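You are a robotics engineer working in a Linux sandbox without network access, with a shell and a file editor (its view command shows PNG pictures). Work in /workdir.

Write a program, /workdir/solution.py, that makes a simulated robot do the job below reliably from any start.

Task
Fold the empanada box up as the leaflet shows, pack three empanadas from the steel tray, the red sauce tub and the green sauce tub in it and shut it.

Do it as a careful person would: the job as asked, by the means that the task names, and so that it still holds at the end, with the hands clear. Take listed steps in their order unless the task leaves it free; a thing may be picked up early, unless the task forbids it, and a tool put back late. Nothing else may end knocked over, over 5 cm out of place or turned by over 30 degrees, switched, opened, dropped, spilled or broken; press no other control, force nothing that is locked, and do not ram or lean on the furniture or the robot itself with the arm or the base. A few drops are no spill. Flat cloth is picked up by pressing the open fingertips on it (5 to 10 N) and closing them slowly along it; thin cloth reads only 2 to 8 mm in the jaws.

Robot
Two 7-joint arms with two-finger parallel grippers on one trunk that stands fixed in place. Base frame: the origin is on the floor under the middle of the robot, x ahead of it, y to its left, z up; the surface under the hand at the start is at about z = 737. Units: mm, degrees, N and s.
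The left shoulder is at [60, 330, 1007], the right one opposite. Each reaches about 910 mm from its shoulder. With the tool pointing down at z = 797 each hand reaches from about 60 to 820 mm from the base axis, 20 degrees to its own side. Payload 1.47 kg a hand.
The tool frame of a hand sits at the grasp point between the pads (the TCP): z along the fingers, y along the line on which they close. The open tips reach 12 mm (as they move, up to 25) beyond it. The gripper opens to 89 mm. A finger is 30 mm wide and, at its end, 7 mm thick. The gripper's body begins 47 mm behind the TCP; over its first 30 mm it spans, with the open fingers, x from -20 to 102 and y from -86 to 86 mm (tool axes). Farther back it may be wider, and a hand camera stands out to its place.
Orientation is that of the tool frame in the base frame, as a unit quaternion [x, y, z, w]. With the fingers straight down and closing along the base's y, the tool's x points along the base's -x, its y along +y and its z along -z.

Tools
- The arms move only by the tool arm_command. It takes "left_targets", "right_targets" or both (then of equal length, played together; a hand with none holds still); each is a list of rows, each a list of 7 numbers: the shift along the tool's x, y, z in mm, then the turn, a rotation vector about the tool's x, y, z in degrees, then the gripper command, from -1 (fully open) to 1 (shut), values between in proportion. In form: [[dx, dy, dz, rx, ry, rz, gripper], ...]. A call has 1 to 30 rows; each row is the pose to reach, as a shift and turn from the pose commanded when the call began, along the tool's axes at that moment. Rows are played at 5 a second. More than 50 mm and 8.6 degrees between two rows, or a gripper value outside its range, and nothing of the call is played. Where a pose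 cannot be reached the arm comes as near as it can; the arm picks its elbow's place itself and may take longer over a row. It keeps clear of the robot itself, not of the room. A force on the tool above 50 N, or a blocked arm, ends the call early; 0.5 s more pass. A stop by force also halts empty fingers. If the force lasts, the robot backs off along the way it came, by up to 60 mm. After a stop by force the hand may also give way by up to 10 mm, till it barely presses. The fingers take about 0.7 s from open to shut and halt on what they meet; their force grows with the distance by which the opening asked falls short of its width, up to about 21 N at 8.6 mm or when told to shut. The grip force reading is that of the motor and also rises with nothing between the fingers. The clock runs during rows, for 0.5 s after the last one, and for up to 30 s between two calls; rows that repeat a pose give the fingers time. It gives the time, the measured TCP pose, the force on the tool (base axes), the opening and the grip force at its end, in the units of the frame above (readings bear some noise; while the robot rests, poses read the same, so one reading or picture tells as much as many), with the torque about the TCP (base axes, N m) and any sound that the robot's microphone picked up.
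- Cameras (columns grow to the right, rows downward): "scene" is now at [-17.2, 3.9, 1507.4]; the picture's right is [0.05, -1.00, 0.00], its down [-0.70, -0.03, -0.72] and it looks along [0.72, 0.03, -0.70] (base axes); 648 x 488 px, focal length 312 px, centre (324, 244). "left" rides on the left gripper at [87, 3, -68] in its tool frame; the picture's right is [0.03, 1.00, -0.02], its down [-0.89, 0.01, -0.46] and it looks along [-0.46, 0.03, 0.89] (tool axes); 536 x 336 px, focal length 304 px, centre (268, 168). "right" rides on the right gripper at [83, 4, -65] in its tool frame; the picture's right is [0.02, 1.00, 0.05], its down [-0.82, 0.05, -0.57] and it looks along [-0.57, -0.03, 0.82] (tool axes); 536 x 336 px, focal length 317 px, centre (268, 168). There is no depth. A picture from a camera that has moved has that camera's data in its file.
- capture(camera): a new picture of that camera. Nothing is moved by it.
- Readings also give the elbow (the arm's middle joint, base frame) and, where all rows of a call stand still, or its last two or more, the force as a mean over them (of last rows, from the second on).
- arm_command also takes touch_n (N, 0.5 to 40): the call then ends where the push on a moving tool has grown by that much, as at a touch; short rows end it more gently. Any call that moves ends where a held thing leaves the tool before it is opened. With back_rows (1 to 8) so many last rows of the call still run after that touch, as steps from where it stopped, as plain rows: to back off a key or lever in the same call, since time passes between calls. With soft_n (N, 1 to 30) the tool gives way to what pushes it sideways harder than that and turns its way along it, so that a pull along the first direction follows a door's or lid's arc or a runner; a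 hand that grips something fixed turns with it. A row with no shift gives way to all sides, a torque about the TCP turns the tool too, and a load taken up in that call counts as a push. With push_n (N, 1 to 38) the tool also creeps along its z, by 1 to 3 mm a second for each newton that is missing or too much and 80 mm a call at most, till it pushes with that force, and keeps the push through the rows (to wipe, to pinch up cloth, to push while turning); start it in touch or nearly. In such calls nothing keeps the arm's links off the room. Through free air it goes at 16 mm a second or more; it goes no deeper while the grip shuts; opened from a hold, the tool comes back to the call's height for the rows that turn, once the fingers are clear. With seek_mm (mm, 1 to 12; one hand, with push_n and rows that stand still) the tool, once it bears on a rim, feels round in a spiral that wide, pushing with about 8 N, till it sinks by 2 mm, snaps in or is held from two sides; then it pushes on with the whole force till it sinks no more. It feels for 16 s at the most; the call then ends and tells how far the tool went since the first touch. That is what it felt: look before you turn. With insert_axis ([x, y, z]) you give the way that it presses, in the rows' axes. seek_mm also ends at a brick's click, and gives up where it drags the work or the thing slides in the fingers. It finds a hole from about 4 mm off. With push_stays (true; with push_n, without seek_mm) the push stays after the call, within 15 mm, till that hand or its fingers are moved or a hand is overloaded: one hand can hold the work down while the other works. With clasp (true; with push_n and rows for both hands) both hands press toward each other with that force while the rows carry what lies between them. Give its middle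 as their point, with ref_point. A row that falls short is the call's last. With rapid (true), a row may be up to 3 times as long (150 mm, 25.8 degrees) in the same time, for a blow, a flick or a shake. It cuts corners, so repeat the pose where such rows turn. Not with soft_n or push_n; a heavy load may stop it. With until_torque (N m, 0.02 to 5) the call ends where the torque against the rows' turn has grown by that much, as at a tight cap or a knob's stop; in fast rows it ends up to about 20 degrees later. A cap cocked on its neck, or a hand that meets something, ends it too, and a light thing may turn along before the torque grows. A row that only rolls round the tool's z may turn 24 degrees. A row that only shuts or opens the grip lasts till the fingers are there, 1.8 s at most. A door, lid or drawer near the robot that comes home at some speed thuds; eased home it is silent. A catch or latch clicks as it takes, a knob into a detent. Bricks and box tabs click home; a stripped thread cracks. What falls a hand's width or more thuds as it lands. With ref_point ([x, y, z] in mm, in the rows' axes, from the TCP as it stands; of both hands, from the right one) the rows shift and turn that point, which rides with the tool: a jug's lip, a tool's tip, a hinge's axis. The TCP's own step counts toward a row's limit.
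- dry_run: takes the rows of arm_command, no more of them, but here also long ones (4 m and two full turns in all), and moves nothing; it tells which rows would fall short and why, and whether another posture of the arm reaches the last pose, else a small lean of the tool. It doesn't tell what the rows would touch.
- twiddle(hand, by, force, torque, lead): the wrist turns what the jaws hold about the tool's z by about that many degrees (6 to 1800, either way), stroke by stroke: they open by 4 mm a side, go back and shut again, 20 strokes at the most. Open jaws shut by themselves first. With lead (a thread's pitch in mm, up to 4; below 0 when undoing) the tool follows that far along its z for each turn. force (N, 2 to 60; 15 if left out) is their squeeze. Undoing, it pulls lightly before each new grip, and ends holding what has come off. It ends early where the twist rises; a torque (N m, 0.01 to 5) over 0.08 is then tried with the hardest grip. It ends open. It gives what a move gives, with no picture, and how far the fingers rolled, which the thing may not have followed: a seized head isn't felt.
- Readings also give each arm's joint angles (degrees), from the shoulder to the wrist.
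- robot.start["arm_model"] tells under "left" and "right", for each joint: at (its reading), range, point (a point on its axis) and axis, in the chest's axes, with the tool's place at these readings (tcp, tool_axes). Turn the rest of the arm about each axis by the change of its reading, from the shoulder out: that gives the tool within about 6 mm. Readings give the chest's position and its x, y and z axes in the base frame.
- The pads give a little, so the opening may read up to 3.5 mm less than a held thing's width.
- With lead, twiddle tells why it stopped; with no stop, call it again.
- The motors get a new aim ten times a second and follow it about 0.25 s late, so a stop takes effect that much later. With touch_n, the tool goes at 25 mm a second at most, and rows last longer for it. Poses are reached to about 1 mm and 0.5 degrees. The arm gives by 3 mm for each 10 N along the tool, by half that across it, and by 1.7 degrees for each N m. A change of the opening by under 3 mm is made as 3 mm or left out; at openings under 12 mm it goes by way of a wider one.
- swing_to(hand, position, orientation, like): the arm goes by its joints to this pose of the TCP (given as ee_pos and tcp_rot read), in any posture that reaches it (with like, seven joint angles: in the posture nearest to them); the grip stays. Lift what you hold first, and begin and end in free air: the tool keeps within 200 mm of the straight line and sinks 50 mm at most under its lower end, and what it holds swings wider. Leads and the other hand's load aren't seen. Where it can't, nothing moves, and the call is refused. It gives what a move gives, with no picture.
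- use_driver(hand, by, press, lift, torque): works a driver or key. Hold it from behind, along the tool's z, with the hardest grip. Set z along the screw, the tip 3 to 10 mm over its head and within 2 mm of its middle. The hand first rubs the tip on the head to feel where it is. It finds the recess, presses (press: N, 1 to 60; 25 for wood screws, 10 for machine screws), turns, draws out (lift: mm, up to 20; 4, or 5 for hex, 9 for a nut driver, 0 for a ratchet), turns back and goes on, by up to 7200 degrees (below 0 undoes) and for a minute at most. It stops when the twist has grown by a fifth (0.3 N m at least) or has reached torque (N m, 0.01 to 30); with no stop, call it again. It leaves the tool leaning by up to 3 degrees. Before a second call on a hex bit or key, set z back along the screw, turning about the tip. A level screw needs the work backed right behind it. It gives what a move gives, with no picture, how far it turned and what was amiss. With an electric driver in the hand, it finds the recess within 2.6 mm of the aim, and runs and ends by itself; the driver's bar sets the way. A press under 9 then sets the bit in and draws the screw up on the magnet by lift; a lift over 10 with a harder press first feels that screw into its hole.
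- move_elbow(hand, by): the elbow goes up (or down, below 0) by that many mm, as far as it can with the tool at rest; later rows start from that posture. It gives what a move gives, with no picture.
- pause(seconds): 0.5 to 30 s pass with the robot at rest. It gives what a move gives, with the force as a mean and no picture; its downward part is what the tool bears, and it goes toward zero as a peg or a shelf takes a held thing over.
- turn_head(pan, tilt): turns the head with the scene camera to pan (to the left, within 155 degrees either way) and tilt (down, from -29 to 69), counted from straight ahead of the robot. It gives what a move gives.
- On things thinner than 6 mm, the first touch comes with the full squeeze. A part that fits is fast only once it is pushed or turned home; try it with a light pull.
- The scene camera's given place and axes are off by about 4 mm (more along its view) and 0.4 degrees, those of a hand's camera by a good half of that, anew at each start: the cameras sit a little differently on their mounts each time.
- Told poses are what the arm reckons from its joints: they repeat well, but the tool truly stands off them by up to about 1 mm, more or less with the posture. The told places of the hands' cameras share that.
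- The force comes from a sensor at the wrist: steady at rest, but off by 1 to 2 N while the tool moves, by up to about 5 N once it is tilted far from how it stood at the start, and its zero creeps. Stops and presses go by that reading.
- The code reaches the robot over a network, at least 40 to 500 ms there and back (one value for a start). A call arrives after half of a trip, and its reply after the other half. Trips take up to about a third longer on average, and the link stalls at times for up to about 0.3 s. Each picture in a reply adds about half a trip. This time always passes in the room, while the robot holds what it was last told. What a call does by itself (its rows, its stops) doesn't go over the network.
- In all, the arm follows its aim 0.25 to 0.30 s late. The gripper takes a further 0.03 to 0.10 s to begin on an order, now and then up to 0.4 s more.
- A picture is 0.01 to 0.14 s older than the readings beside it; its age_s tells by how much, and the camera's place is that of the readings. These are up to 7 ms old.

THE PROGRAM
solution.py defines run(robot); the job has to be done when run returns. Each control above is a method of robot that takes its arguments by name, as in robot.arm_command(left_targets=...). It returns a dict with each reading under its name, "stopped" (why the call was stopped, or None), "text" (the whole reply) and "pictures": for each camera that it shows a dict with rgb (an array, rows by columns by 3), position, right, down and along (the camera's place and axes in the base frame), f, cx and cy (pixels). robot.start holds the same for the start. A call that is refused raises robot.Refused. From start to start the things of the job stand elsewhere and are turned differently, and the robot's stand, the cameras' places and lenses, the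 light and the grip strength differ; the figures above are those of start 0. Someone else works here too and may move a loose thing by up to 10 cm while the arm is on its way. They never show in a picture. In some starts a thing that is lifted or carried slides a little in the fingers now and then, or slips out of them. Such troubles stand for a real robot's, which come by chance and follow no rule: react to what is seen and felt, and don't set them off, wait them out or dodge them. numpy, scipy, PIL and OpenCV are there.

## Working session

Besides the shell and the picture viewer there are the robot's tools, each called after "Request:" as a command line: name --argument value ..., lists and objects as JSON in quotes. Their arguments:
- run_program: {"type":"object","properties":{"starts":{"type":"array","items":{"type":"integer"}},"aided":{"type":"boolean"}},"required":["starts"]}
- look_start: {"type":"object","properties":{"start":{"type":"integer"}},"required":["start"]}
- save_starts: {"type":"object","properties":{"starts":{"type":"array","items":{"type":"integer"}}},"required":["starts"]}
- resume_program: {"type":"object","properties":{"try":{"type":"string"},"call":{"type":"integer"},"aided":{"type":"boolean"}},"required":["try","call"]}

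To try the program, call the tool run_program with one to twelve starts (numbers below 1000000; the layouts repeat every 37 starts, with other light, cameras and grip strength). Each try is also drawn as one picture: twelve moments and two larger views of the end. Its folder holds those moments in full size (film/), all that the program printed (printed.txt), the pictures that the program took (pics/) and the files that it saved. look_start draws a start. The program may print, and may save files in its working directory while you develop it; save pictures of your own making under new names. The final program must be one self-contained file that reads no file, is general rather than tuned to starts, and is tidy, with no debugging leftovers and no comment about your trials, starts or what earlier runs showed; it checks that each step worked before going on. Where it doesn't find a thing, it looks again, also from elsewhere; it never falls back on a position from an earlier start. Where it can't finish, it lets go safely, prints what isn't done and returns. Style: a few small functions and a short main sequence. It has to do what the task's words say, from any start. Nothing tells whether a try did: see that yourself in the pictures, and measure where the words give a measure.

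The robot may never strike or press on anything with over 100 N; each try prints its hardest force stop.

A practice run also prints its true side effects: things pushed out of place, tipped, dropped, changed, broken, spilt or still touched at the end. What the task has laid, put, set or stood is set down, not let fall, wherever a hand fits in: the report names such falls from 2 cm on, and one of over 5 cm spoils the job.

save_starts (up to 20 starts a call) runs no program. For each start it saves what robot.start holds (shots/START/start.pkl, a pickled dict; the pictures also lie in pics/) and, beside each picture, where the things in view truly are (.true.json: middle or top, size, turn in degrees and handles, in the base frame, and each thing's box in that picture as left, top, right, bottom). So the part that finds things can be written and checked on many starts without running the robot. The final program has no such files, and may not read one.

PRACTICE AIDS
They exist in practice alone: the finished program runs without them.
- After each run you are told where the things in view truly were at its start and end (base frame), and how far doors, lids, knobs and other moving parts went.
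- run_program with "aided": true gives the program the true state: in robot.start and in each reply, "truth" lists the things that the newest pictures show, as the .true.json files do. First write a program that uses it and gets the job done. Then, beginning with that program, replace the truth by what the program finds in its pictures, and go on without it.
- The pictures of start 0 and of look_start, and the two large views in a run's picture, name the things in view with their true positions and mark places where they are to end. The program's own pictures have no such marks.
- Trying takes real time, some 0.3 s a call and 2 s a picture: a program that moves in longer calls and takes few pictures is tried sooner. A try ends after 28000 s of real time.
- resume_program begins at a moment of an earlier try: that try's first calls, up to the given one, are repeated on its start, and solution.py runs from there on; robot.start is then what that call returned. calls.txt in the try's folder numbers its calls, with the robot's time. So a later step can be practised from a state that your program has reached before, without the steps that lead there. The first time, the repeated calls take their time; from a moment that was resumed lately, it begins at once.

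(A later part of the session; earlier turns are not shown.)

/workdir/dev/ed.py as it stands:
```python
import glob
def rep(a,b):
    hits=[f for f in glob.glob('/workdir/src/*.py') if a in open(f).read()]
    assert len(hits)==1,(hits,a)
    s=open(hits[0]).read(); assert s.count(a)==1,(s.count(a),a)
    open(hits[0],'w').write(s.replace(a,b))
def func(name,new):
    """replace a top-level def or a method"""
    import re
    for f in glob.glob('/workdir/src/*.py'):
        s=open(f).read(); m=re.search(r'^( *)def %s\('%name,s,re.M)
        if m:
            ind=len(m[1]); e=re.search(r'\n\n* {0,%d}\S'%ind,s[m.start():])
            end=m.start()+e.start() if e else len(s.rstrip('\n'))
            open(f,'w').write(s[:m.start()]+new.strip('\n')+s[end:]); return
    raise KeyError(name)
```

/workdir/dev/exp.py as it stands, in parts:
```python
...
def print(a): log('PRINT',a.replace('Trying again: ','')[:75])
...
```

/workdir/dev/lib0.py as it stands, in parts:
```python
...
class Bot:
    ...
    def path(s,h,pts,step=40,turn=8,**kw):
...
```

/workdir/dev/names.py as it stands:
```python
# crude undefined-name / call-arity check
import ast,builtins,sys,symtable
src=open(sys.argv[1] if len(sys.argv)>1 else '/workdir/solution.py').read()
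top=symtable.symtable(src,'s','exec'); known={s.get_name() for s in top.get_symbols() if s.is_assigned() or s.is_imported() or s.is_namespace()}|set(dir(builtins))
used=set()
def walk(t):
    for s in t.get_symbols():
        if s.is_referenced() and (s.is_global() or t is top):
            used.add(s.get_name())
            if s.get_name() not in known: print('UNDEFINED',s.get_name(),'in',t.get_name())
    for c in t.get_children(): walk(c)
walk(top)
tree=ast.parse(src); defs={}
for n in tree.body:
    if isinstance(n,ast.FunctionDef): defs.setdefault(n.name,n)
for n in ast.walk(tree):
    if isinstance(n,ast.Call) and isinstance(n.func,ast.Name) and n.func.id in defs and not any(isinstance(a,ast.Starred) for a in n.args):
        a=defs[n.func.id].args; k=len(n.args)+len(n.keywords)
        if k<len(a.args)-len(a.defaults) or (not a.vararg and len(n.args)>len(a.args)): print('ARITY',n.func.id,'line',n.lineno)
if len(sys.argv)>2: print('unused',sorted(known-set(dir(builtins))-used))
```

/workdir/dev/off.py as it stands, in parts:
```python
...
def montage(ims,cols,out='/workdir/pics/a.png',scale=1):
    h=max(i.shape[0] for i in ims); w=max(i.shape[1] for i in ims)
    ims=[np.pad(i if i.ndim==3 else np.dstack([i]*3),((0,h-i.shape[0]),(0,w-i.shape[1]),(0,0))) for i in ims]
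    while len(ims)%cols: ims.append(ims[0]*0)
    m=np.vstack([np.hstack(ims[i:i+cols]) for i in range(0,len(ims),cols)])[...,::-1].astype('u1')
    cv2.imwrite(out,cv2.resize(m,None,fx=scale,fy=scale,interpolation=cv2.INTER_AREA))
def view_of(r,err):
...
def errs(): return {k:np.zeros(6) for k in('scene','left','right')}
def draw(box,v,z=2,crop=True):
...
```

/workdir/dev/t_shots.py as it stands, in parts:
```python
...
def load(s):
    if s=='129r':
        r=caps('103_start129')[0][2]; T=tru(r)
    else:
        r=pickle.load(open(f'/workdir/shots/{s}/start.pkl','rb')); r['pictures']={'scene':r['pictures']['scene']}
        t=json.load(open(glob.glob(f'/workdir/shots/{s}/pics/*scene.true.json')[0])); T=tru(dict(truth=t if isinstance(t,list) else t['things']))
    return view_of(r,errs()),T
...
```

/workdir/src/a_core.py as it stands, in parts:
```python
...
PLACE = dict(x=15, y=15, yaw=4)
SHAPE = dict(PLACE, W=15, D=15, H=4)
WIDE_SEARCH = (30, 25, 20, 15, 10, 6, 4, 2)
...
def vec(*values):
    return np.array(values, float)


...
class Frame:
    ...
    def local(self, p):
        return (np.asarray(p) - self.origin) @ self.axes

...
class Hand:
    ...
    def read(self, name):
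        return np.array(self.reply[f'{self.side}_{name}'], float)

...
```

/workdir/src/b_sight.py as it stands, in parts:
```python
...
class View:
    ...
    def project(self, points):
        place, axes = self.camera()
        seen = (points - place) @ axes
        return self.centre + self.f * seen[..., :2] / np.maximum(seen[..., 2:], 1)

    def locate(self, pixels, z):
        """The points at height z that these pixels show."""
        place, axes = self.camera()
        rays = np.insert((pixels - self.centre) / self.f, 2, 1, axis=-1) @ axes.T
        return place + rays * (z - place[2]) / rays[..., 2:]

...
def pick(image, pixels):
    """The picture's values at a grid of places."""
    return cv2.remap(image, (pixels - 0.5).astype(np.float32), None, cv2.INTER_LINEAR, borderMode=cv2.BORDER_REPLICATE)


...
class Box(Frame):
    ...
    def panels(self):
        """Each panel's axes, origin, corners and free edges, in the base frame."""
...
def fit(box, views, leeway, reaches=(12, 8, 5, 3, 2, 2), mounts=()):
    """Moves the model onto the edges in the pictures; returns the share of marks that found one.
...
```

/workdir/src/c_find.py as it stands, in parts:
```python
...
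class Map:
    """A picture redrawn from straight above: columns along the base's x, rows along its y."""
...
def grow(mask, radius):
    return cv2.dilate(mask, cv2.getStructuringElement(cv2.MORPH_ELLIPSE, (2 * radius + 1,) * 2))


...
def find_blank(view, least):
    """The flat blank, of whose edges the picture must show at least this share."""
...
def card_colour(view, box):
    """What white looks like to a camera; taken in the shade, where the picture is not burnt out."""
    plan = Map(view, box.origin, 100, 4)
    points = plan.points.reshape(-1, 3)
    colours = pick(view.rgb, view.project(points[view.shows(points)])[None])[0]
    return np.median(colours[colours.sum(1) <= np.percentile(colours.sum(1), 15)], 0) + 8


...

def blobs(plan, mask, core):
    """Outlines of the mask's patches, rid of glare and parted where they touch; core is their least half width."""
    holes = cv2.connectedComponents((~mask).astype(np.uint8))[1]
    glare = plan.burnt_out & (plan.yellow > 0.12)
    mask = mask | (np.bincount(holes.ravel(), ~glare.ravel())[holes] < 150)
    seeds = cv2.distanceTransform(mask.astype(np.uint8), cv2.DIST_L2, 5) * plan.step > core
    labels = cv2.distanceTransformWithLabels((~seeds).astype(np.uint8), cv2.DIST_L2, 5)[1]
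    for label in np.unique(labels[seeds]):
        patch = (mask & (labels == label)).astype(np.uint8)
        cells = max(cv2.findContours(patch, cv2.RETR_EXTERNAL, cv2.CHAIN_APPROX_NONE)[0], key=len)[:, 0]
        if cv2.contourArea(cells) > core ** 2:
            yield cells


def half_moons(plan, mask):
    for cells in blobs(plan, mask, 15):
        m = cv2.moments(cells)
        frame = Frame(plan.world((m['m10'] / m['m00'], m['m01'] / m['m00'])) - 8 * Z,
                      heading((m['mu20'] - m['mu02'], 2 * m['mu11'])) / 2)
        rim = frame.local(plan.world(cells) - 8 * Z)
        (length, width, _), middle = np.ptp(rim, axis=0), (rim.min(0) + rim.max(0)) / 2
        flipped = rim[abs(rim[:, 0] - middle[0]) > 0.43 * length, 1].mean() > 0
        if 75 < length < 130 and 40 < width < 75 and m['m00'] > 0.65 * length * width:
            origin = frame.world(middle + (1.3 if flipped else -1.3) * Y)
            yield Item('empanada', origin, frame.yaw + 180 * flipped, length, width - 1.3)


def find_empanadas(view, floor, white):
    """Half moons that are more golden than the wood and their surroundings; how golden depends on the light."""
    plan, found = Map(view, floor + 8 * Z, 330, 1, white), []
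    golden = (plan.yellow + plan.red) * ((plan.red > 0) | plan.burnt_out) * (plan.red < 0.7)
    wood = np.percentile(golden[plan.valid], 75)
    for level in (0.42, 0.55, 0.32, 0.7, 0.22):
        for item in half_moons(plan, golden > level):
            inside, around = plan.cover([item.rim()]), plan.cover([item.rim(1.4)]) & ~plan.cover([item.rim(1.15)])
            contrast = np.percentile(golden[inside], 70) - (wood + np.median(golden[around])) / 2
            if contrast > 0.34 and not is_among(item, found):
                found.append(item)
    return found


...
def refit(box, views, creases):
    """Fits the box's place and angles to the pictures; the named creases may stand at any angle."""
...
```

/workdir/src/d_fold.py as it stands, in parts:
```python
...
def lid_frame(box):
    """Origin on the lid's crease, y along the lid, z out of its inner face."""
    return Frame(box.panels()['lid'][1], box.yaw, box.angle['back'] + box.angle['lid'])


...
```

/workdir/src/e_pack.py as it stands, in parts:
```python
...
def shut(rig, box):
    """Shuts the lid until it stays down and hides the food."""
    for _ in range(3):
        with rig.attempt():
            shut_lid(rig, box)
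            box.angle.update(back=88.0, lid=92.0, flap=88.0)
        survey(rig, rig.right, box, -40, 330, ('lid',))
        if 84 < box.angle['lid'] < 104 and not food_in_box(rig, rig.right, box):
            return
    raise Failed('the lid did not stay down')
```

View /workdir/pics/a.png

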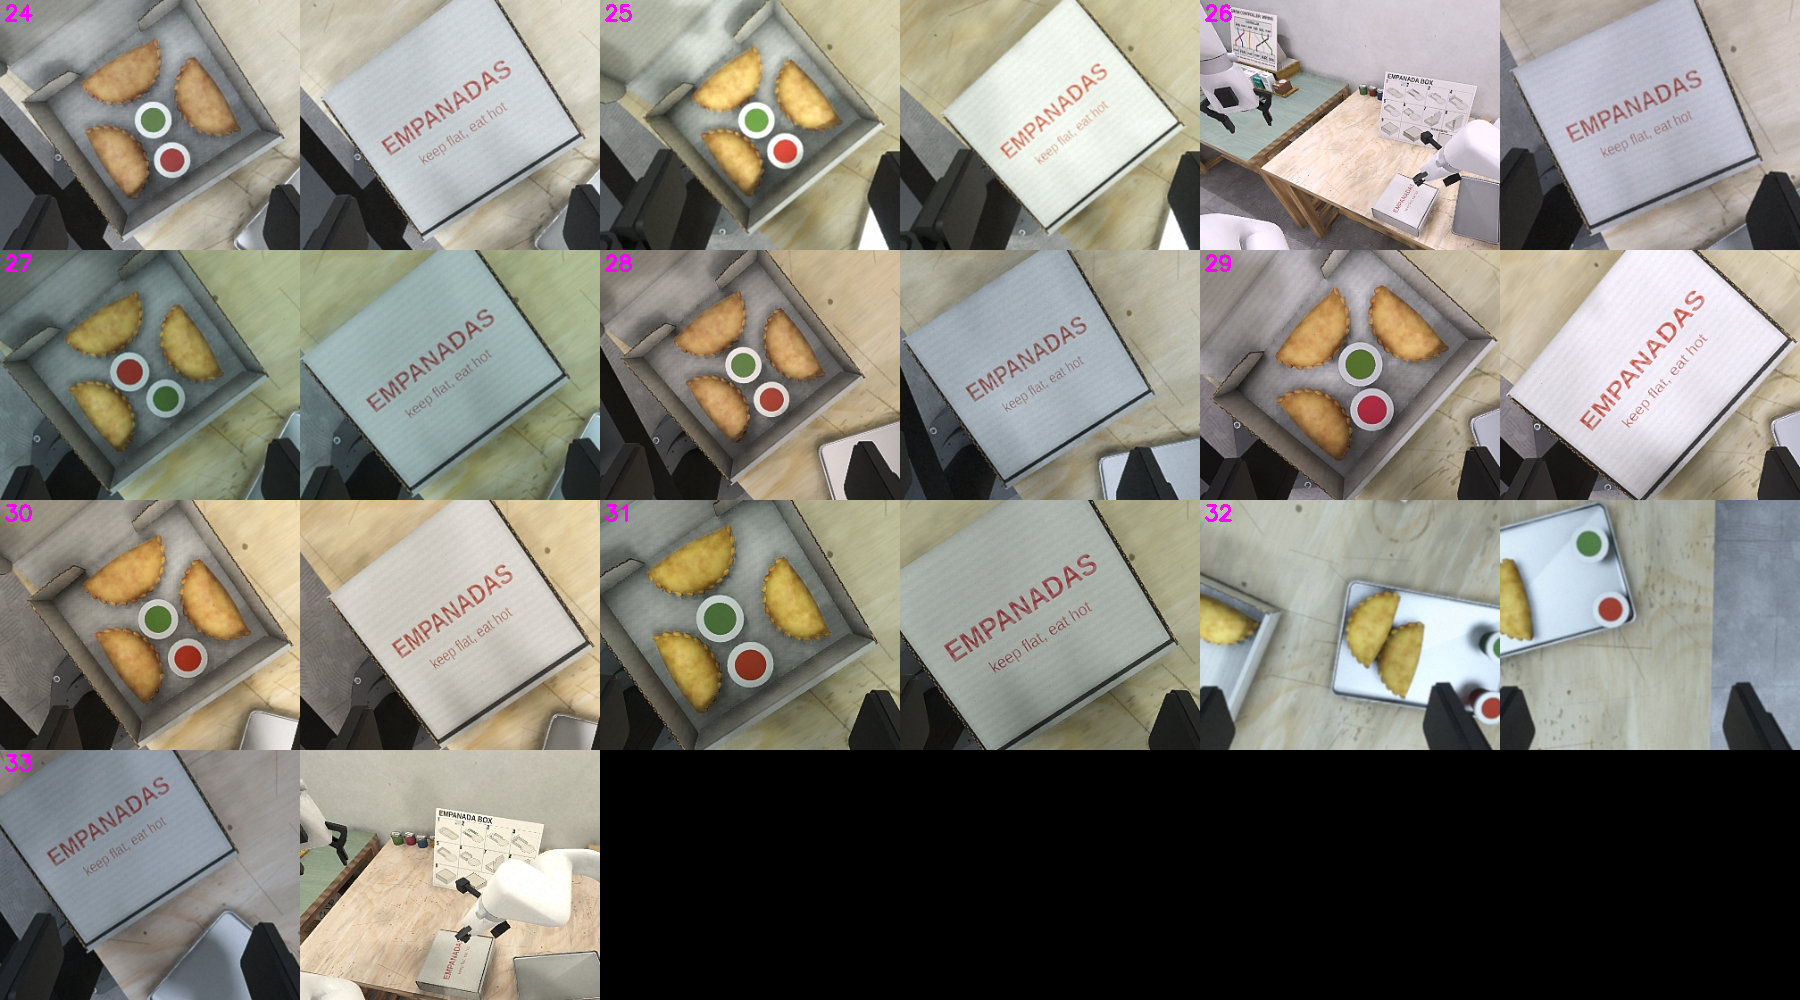

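```bash
cd /workdir; export OMP_NUM_THREADS=1; grep -hE "survey.* lid=([6-9][0-9]|1[0-9][0-9])/" runs/{103,115,121}_*/log.txt | sed 's/.*survey //; s/at([^)]*) //' | cut -c1-70; cat > dev/un.py <<'E'
# helpers for unaided runs: views from pics/, the measured box
exec(open('/workdir/dev/off.py').read())
import json,os,copy
def pics(run):
    o={}
    for p in sorted(glob.glob(f'/workdir/runs/{run}/pics/*.png'),key=lambda p:int(os.path.basename(p).split('_')[0])):
        n,k=os.path.basename(p)[:-4].split('_')
        if int(n):
            j={a:np.array(b) if isinstance(b,list) else b for a,b in json.load(open(p[:-3]+'json')).items()}; j['rgb']=cv2.imread(p)[...,::-1]; o[int(n)]=dict(pictures={k:j})
    return o
def measured(P,z):
    E=errs(); V=[view_of(P[n],E) for n in sorted(P)[1:8]]; box=find_blank(V[0],.6); box.origin=V[0].locate(V[0].project(box.origin),z)
    fit(box,V[:1],SHAPE); fit(box,V[1:],PLACE,WIDE_SEARCH); q=fit(box,V,SHAPE,WIDE_SEARCH,list(E.values()))
    return box,E,{v.name:card_colour(v,box) for v in (V[0],V[1],V[4])}
E
cat > /tmp/a.py <<'E'
exec(open('/workdir/dev/un.py').read())
ims=[]
for run,z,at in (('122_start33',743,(403,269,3)),('122_start26',746,(466,122,-13))):
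    P=pics(run); box,E,W=measured(P,z); N=sorted(P); print(box.W,box.D,box.H)
    for k in [k for k in range(len(N)-7,len(N)-1) if 'scene' in P[N[k+1]]['pictures']][-3:]:
        b=copy.deepcopy(box); b.origin[:2]=at[:2]; b.yaw=at[2]; b.angle={n:90. for n in b.angle}; b.angle.update(back=88.0, lid=92.0, flap=88.0)
        V=[view_of(P[N[k+i]],E) for i in (0,1)]; q=refit(b,V,('lid',)); print(run,N[k],round(q,2),b.origin,round(b.yaw,1),{n:round(b.angle[n]) for n in('back','lid','flap')},b.local(b.panels()['flap'][1]))
        if k>=len(N)-3: ims+=[draw(b,V[0],1.3),draw(b,V[1],2.6)]
montage(ims,2)
E
python3 /tmp/a.py
```

```text
q0.97 err(-0.3,-2.7,-0.1) back=91/88 lid=86/93 nw=79/88
q0.96 err(0.4,-2.6,0.2) back=91/88 lid=86/93
q0.99 err(0.0,-2.8,-0.4) back=91/88 lid=87/93
q0.96 err(0.7,-1.0,-0.2) back=89/88 lid=90/93 nw=80/89
q0.97 err(0.1,-0.5,0.3) back=88/88 lid=89/93 nw=81/89
q0.97 err(0.2,-1.6,-0.2) back=89/88 lid=90/94 nw=80/89
q0.96 err(0.2,-1.4,0.3) back=89/88 lid=88/92 nw=80/88
q0.92 err(-0.7,-1.5,0.7) lid=88/93
q0.96 err(1.6,-0.4,0.3) back=89/88 lid=89/92
q0.96 err(0.8,-2.3,-0.5) back=90/88 lid=88/93
q0.95 err(0.2,-1.8,-0.3) back=89/88 lid=89/93
q0.96 err(0.8,-2.5,-0.0) back=90/88 lid=87/93
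q0.95 err(-0.5,-2.9,0.2) back=90/88 lid=87/93
q0.97 err(-0.3,-2.1,-0.5) back=89/88 lid=88/93 nw=80/88
q0.96 err(0.5,-1.2,0.3) back=90/88 lid=88/93 nw=80/90
q0.99 err(1.0,-1.0,-0.5) back=88/88 lid=90/92 nw=82/91
q0.99 err(0.5,-2.8,0.2) back=90/88 lid=87/93
q0.92 err(-0.7,0.3,-0.2) back=88/88 lid=90/93
q0.98 err(1.3,-2.6,0.4) back=90/88 lid=88/93 nw=81/89
q0.95 err(-0.5,-2.3,0.1) back=89/88 lid=89/93 nw=81/90
q0.98 err(0.5,-1.1,0.0) back=89/88 lid=88/93
q0.91 err(1.8,-4.8,-0.5) back=93/88 lid=85/93
q0.96 err(0.5,-2.5,-0.4) back=89/88 lid=88/93 nw=81/89
q0.97 err(0.9,-2.5,-0.3) back=91/88 lid=86/93
q0.95 err(0.2,-1.4,-0.0) back=89/88 lid=89/93
q0.94 err(0.2,-2.0,0.3) back=89/88 lid=88/93 nw=81/89
q0.97 err(-0.7,-1.2,-0.1) back=92/88 lid=87/93
211.60852570933363 197.00414805472653 50.60309552044555
122_start33 518 0.97 [402.2 266.9 743. ] 2.3 {'back': 96, 'lid': 82, 'flap': 88} [ -0.  -96.3  59.7]
122_start33 548 0.96 [402.6 268.8 743. ] 2.7 {'back': 94, 'lid': 84, 'flap': 88} [ -0.  -94.6  58.7]
122_start33 578 0.96 [402.6 276.2 743. ] 2.7 {'back': 95, 'lid': 82, 'flap': 88} [  0. -96.  59.]
199.46593191816314 187.86707246396657 57.61974323465831
122_start26 512 0.97 [467.  125.2 746. ] -13.0 {'back': 95, 'lid': 83, 'flap': 88} [  0.  -91.3  66.6]
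122_start26 541 0.96 [466.5 123.9 746. ] -13.2 {'back': 90, 'lid': 87, 'flap': 88} [ -0.  -86.7  67.6]
```

View /workdir/pics/a.png

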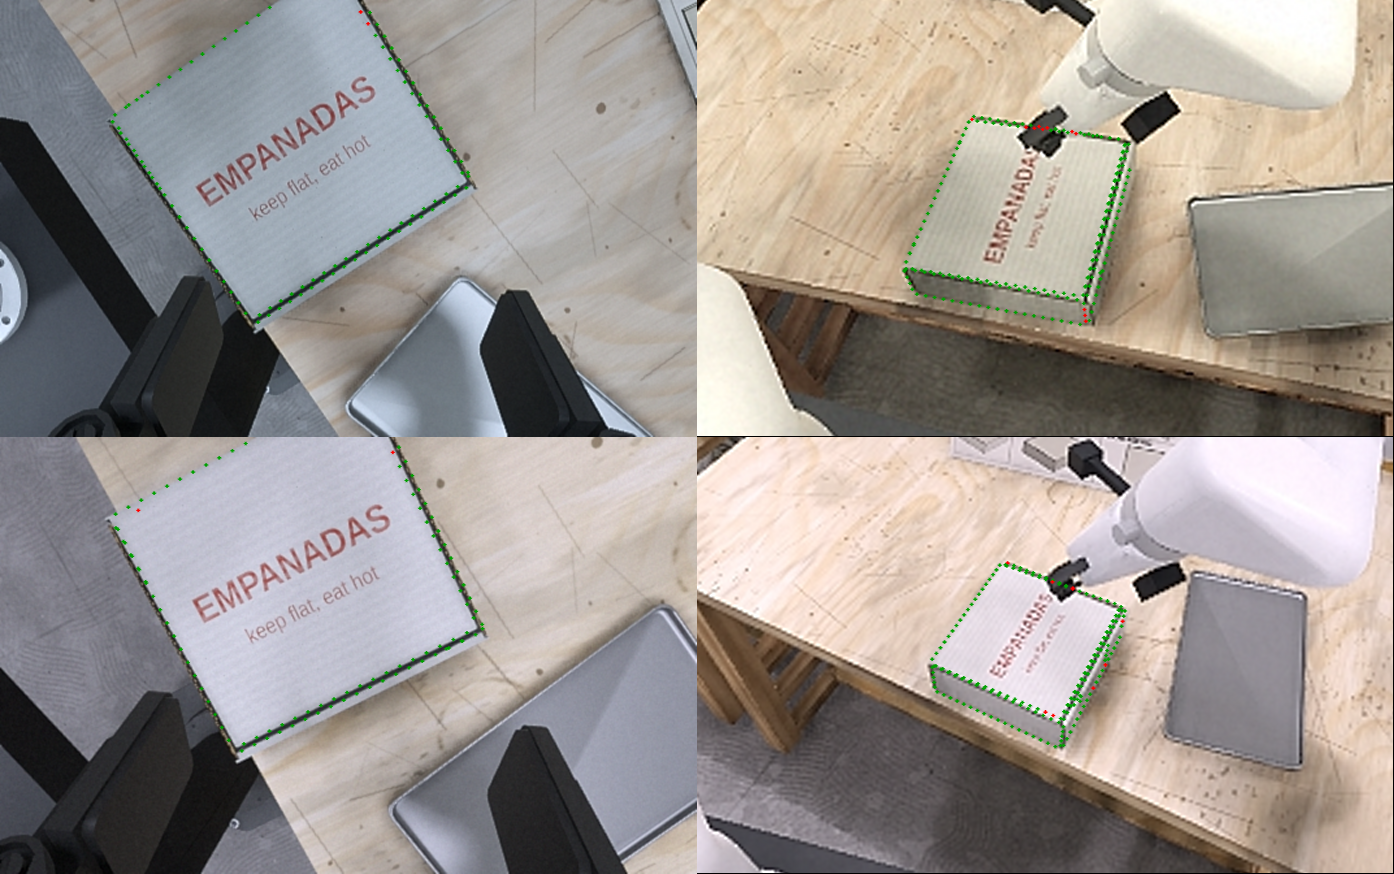

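```bash
cd /workdir && export OMP_NUM_THREADS=1; python3 - <<'E'
exec(open('dev/ed.py').read())
rep("if 84 < box.angle['lid'] < 104 and not","if abs(lid_frame(box).pitch - 180) < 7 and not")
E
cat > /tmp/a.py <<'E'
exec(open('/workdir/dev/un.py').read())
P=pics('122_start32'); box,E,W=measured(P,737); pickle.dump((E,W),open('/tmp/32.pkl','wb')); ims=[]; g2=[]
for n in (328,331,364,367,370,373):
    v=view_of(P[n],E); spot=vec(645,-70,741); plan=Map(v,spot+8*Z,110,1,W['right']); g=(plan.yellow + plan.red) * ((plan.red > 0) | plan.burnt_out) * (plan.red < 0.7)
    ims.append(pick(v.rgb,v.project(plan.points))); g2.append(np.clip(g*150,0,255))
    print(n,[(e.origin[:2].round().tolist(),round(e.length),round(e.width)) for e in find_empanadas(v,spot,W['right'])])
montage(ims+g2,6,scale=1.4)
E
python3 /tmp/a.py
```

```text
328 [([666.0, -141.0], 114, 59), ([632.0, -79.0], 111, 60), ([647.0, -16.0], 112, 61)]
331 [([666.0, -141.0], 116, 60)]
364 []
367 [([540.0, 173.0], 114, 59)]
370 []
373 [([539.0, 179.0], 91, 58)]
```

View /workdir/pics/a.png

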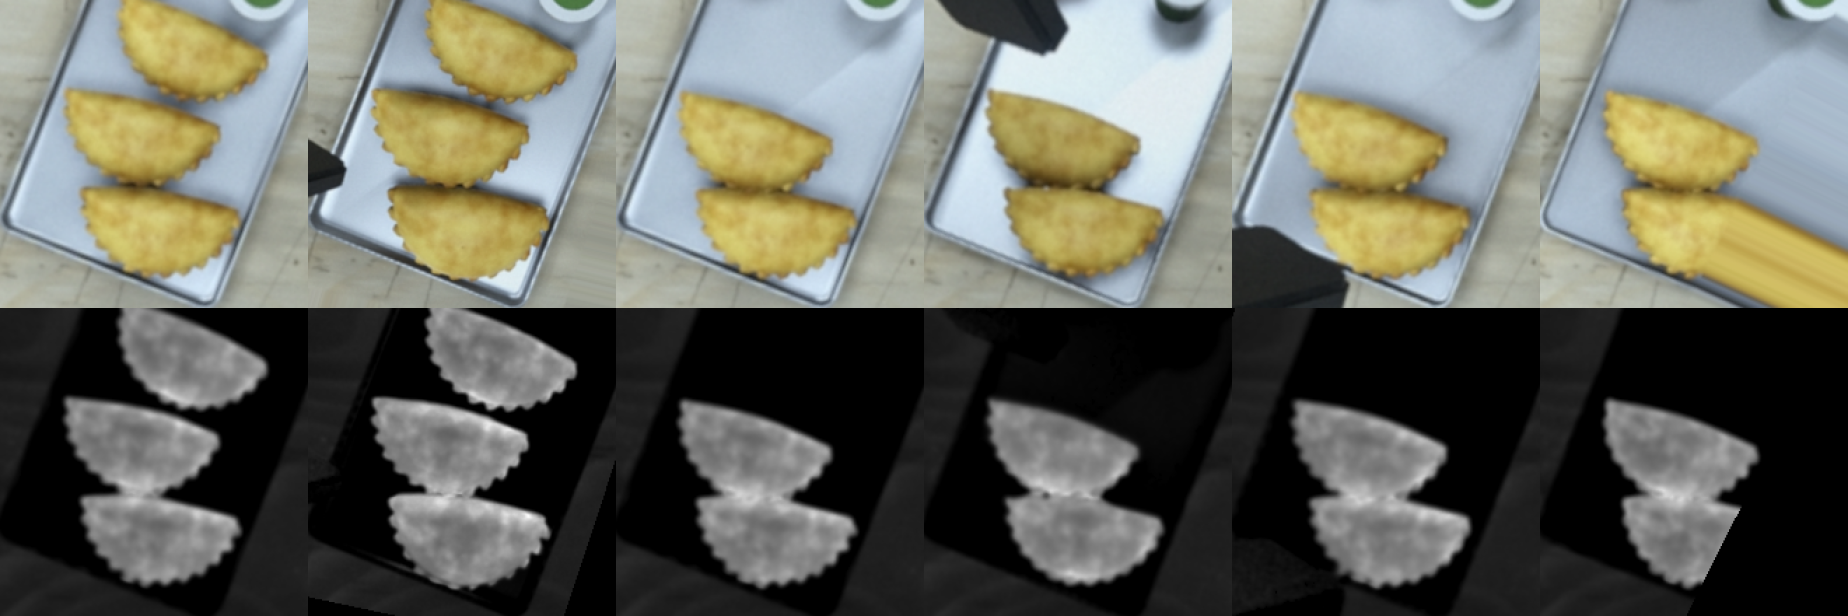

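```bash
cd /workdir && export OMP_NUM_THREADS=1; python3 - <<'E'
exec(open('dev/ed.py').read())
rep('''def blobs(plan, mask, core):
    """Outlines of the mask's patches, rid of glare and parted where they touch; core is their least half width."""
''','''def blobs(plan, mask, core, seams=np.False_):
    """Outlines of the mask's patches, rid of glare and parted at necks and seams; core is their least half width."""
''')
rep("seeds = cv2.distanceTransform(mask.astype(np.uint8),","seeds = cv2.distanceTransform((mask & ~seams).astype(np.uint8),")
rep('''def half_moons(plan, mask):
    for cells in blobs(plan, mask, 15):''','''def half_moons(plan, mask, seams):
    for cells in blobs(plan, mask, 15, seams):''')
rep('''    for level in (0.42, 0.55, 0.32, 0.7, 0.22):
        for item in half_moons(plan, golden > level):
''','''    unshaded = -grow(-grow(plan.light, 10), 10)
    for shade, level in product((0, 0.7, 0.85), (0.42, 0.55, 0.32, 0.7, 0.22)):
        for item in half_moons(plan, golden > level, plan.light < shade * unshaded):
''')
E
sed -i 's/for n in (328,331,364,367,370,373):/for n in (328,331,364,367,370,373,396,399,402):/' /tmp/a.py; python3 /tmp/a.py; time python3 dev/t_food2.py '115*' '121*' > /tmp/after2.txt; diff /tmp/after.txt /tmp/after2.txt; cat dev/res.py
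```

```text
328 [([666.0, -141.0], 114, 59), ([632.0, -79.0], 111, 60), ([647.0, -16.0], 112, 61)]
331 [([666.0, -141.0], 116, 60), ([631.0, -79.0], 116, 65), ([647.0, -14.0], 117, 66)]
364 [([629.0, -75.0], 114, 59), ([647.0, -14.0], 115, 63)]
367 [([540.0, 173.0], 114, 59), ([629.0, -77.0], 113, 56), ([646.0, -17.0], 114, 67)]
370 [([628.0, -76.0], 114, 60), ([646.0, -14.0], 115, 63)]
373 [([539.0, 179.0], 91, 58), ([630.0, -75.0], 115, 59), ([630.0, -18.0], 82, 64)]
396 [([629.0, -75.0], 114, 59), ([647.0, -14.0], 115, 64)]
399 [([541.0, 173.0], 114, 58), ([629.0, -77.0], 113, 56), ([646.0, -17.0], 114, 67)]
402 [([628.0, -76.0], 114, 59), ([646.0, -14.0], 115, 64)]
# usage: res.py RUN CALL < body ; builds solution.py that restores the state of that survey
import sys,pickle,subprocess,numpy as np,textwrap,re
exec(open('/workdir/dev/off.py').read())
run,call=sys.argv[1],int(sys.argv[2]); S=[]
with open(f'/workdir/runs/{run}/surveys.pkl','rb') as f:
    while True:
        try: S.append(pickle.load(f))
        except EOFError: break
s=[x for x in S if x['n']<=call][-1]; s.pop('truth'); s.pop('args')
code=f'''
def main(robot,rig):
    s=pickle.loads({pickle.dumps(s)!r})
    box=Box((0,0,0),0); box.__dict__.update(s['after']); rig.error.update(s['error']); rig.white=s['white']; robot.ref=box; robot.n=robot.__dict__.get('n',0)+{call}
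    for h,(a,b,c,d) in zip(rig.hands,s['holds']): h.holds,h.gap,h.lens,h.squint=a,b,c,d
    left,right=rig.hands; WORLD.update(s.get('world',{{}})); table,tray=[Frame(*WORLD[k]) if k in WORLD else None for k in('table','tray')]
'''+textwrap.indent(sys.stdin.read(),'    ')
subprocess.run('/workdir/dev/mk.sh',input=code,text=True)
real	1m40.963s
user	3m3.799s
sys	0m4.463s
```

```bash
cd /workdir && cat src/[a-y]_*.py > solution.py; python3 dev/names.py solution.py u; awk 'length>120' solution.py; python3 solution.py; cp solution.py solution_123.py
```

```text
unused ['run']
```

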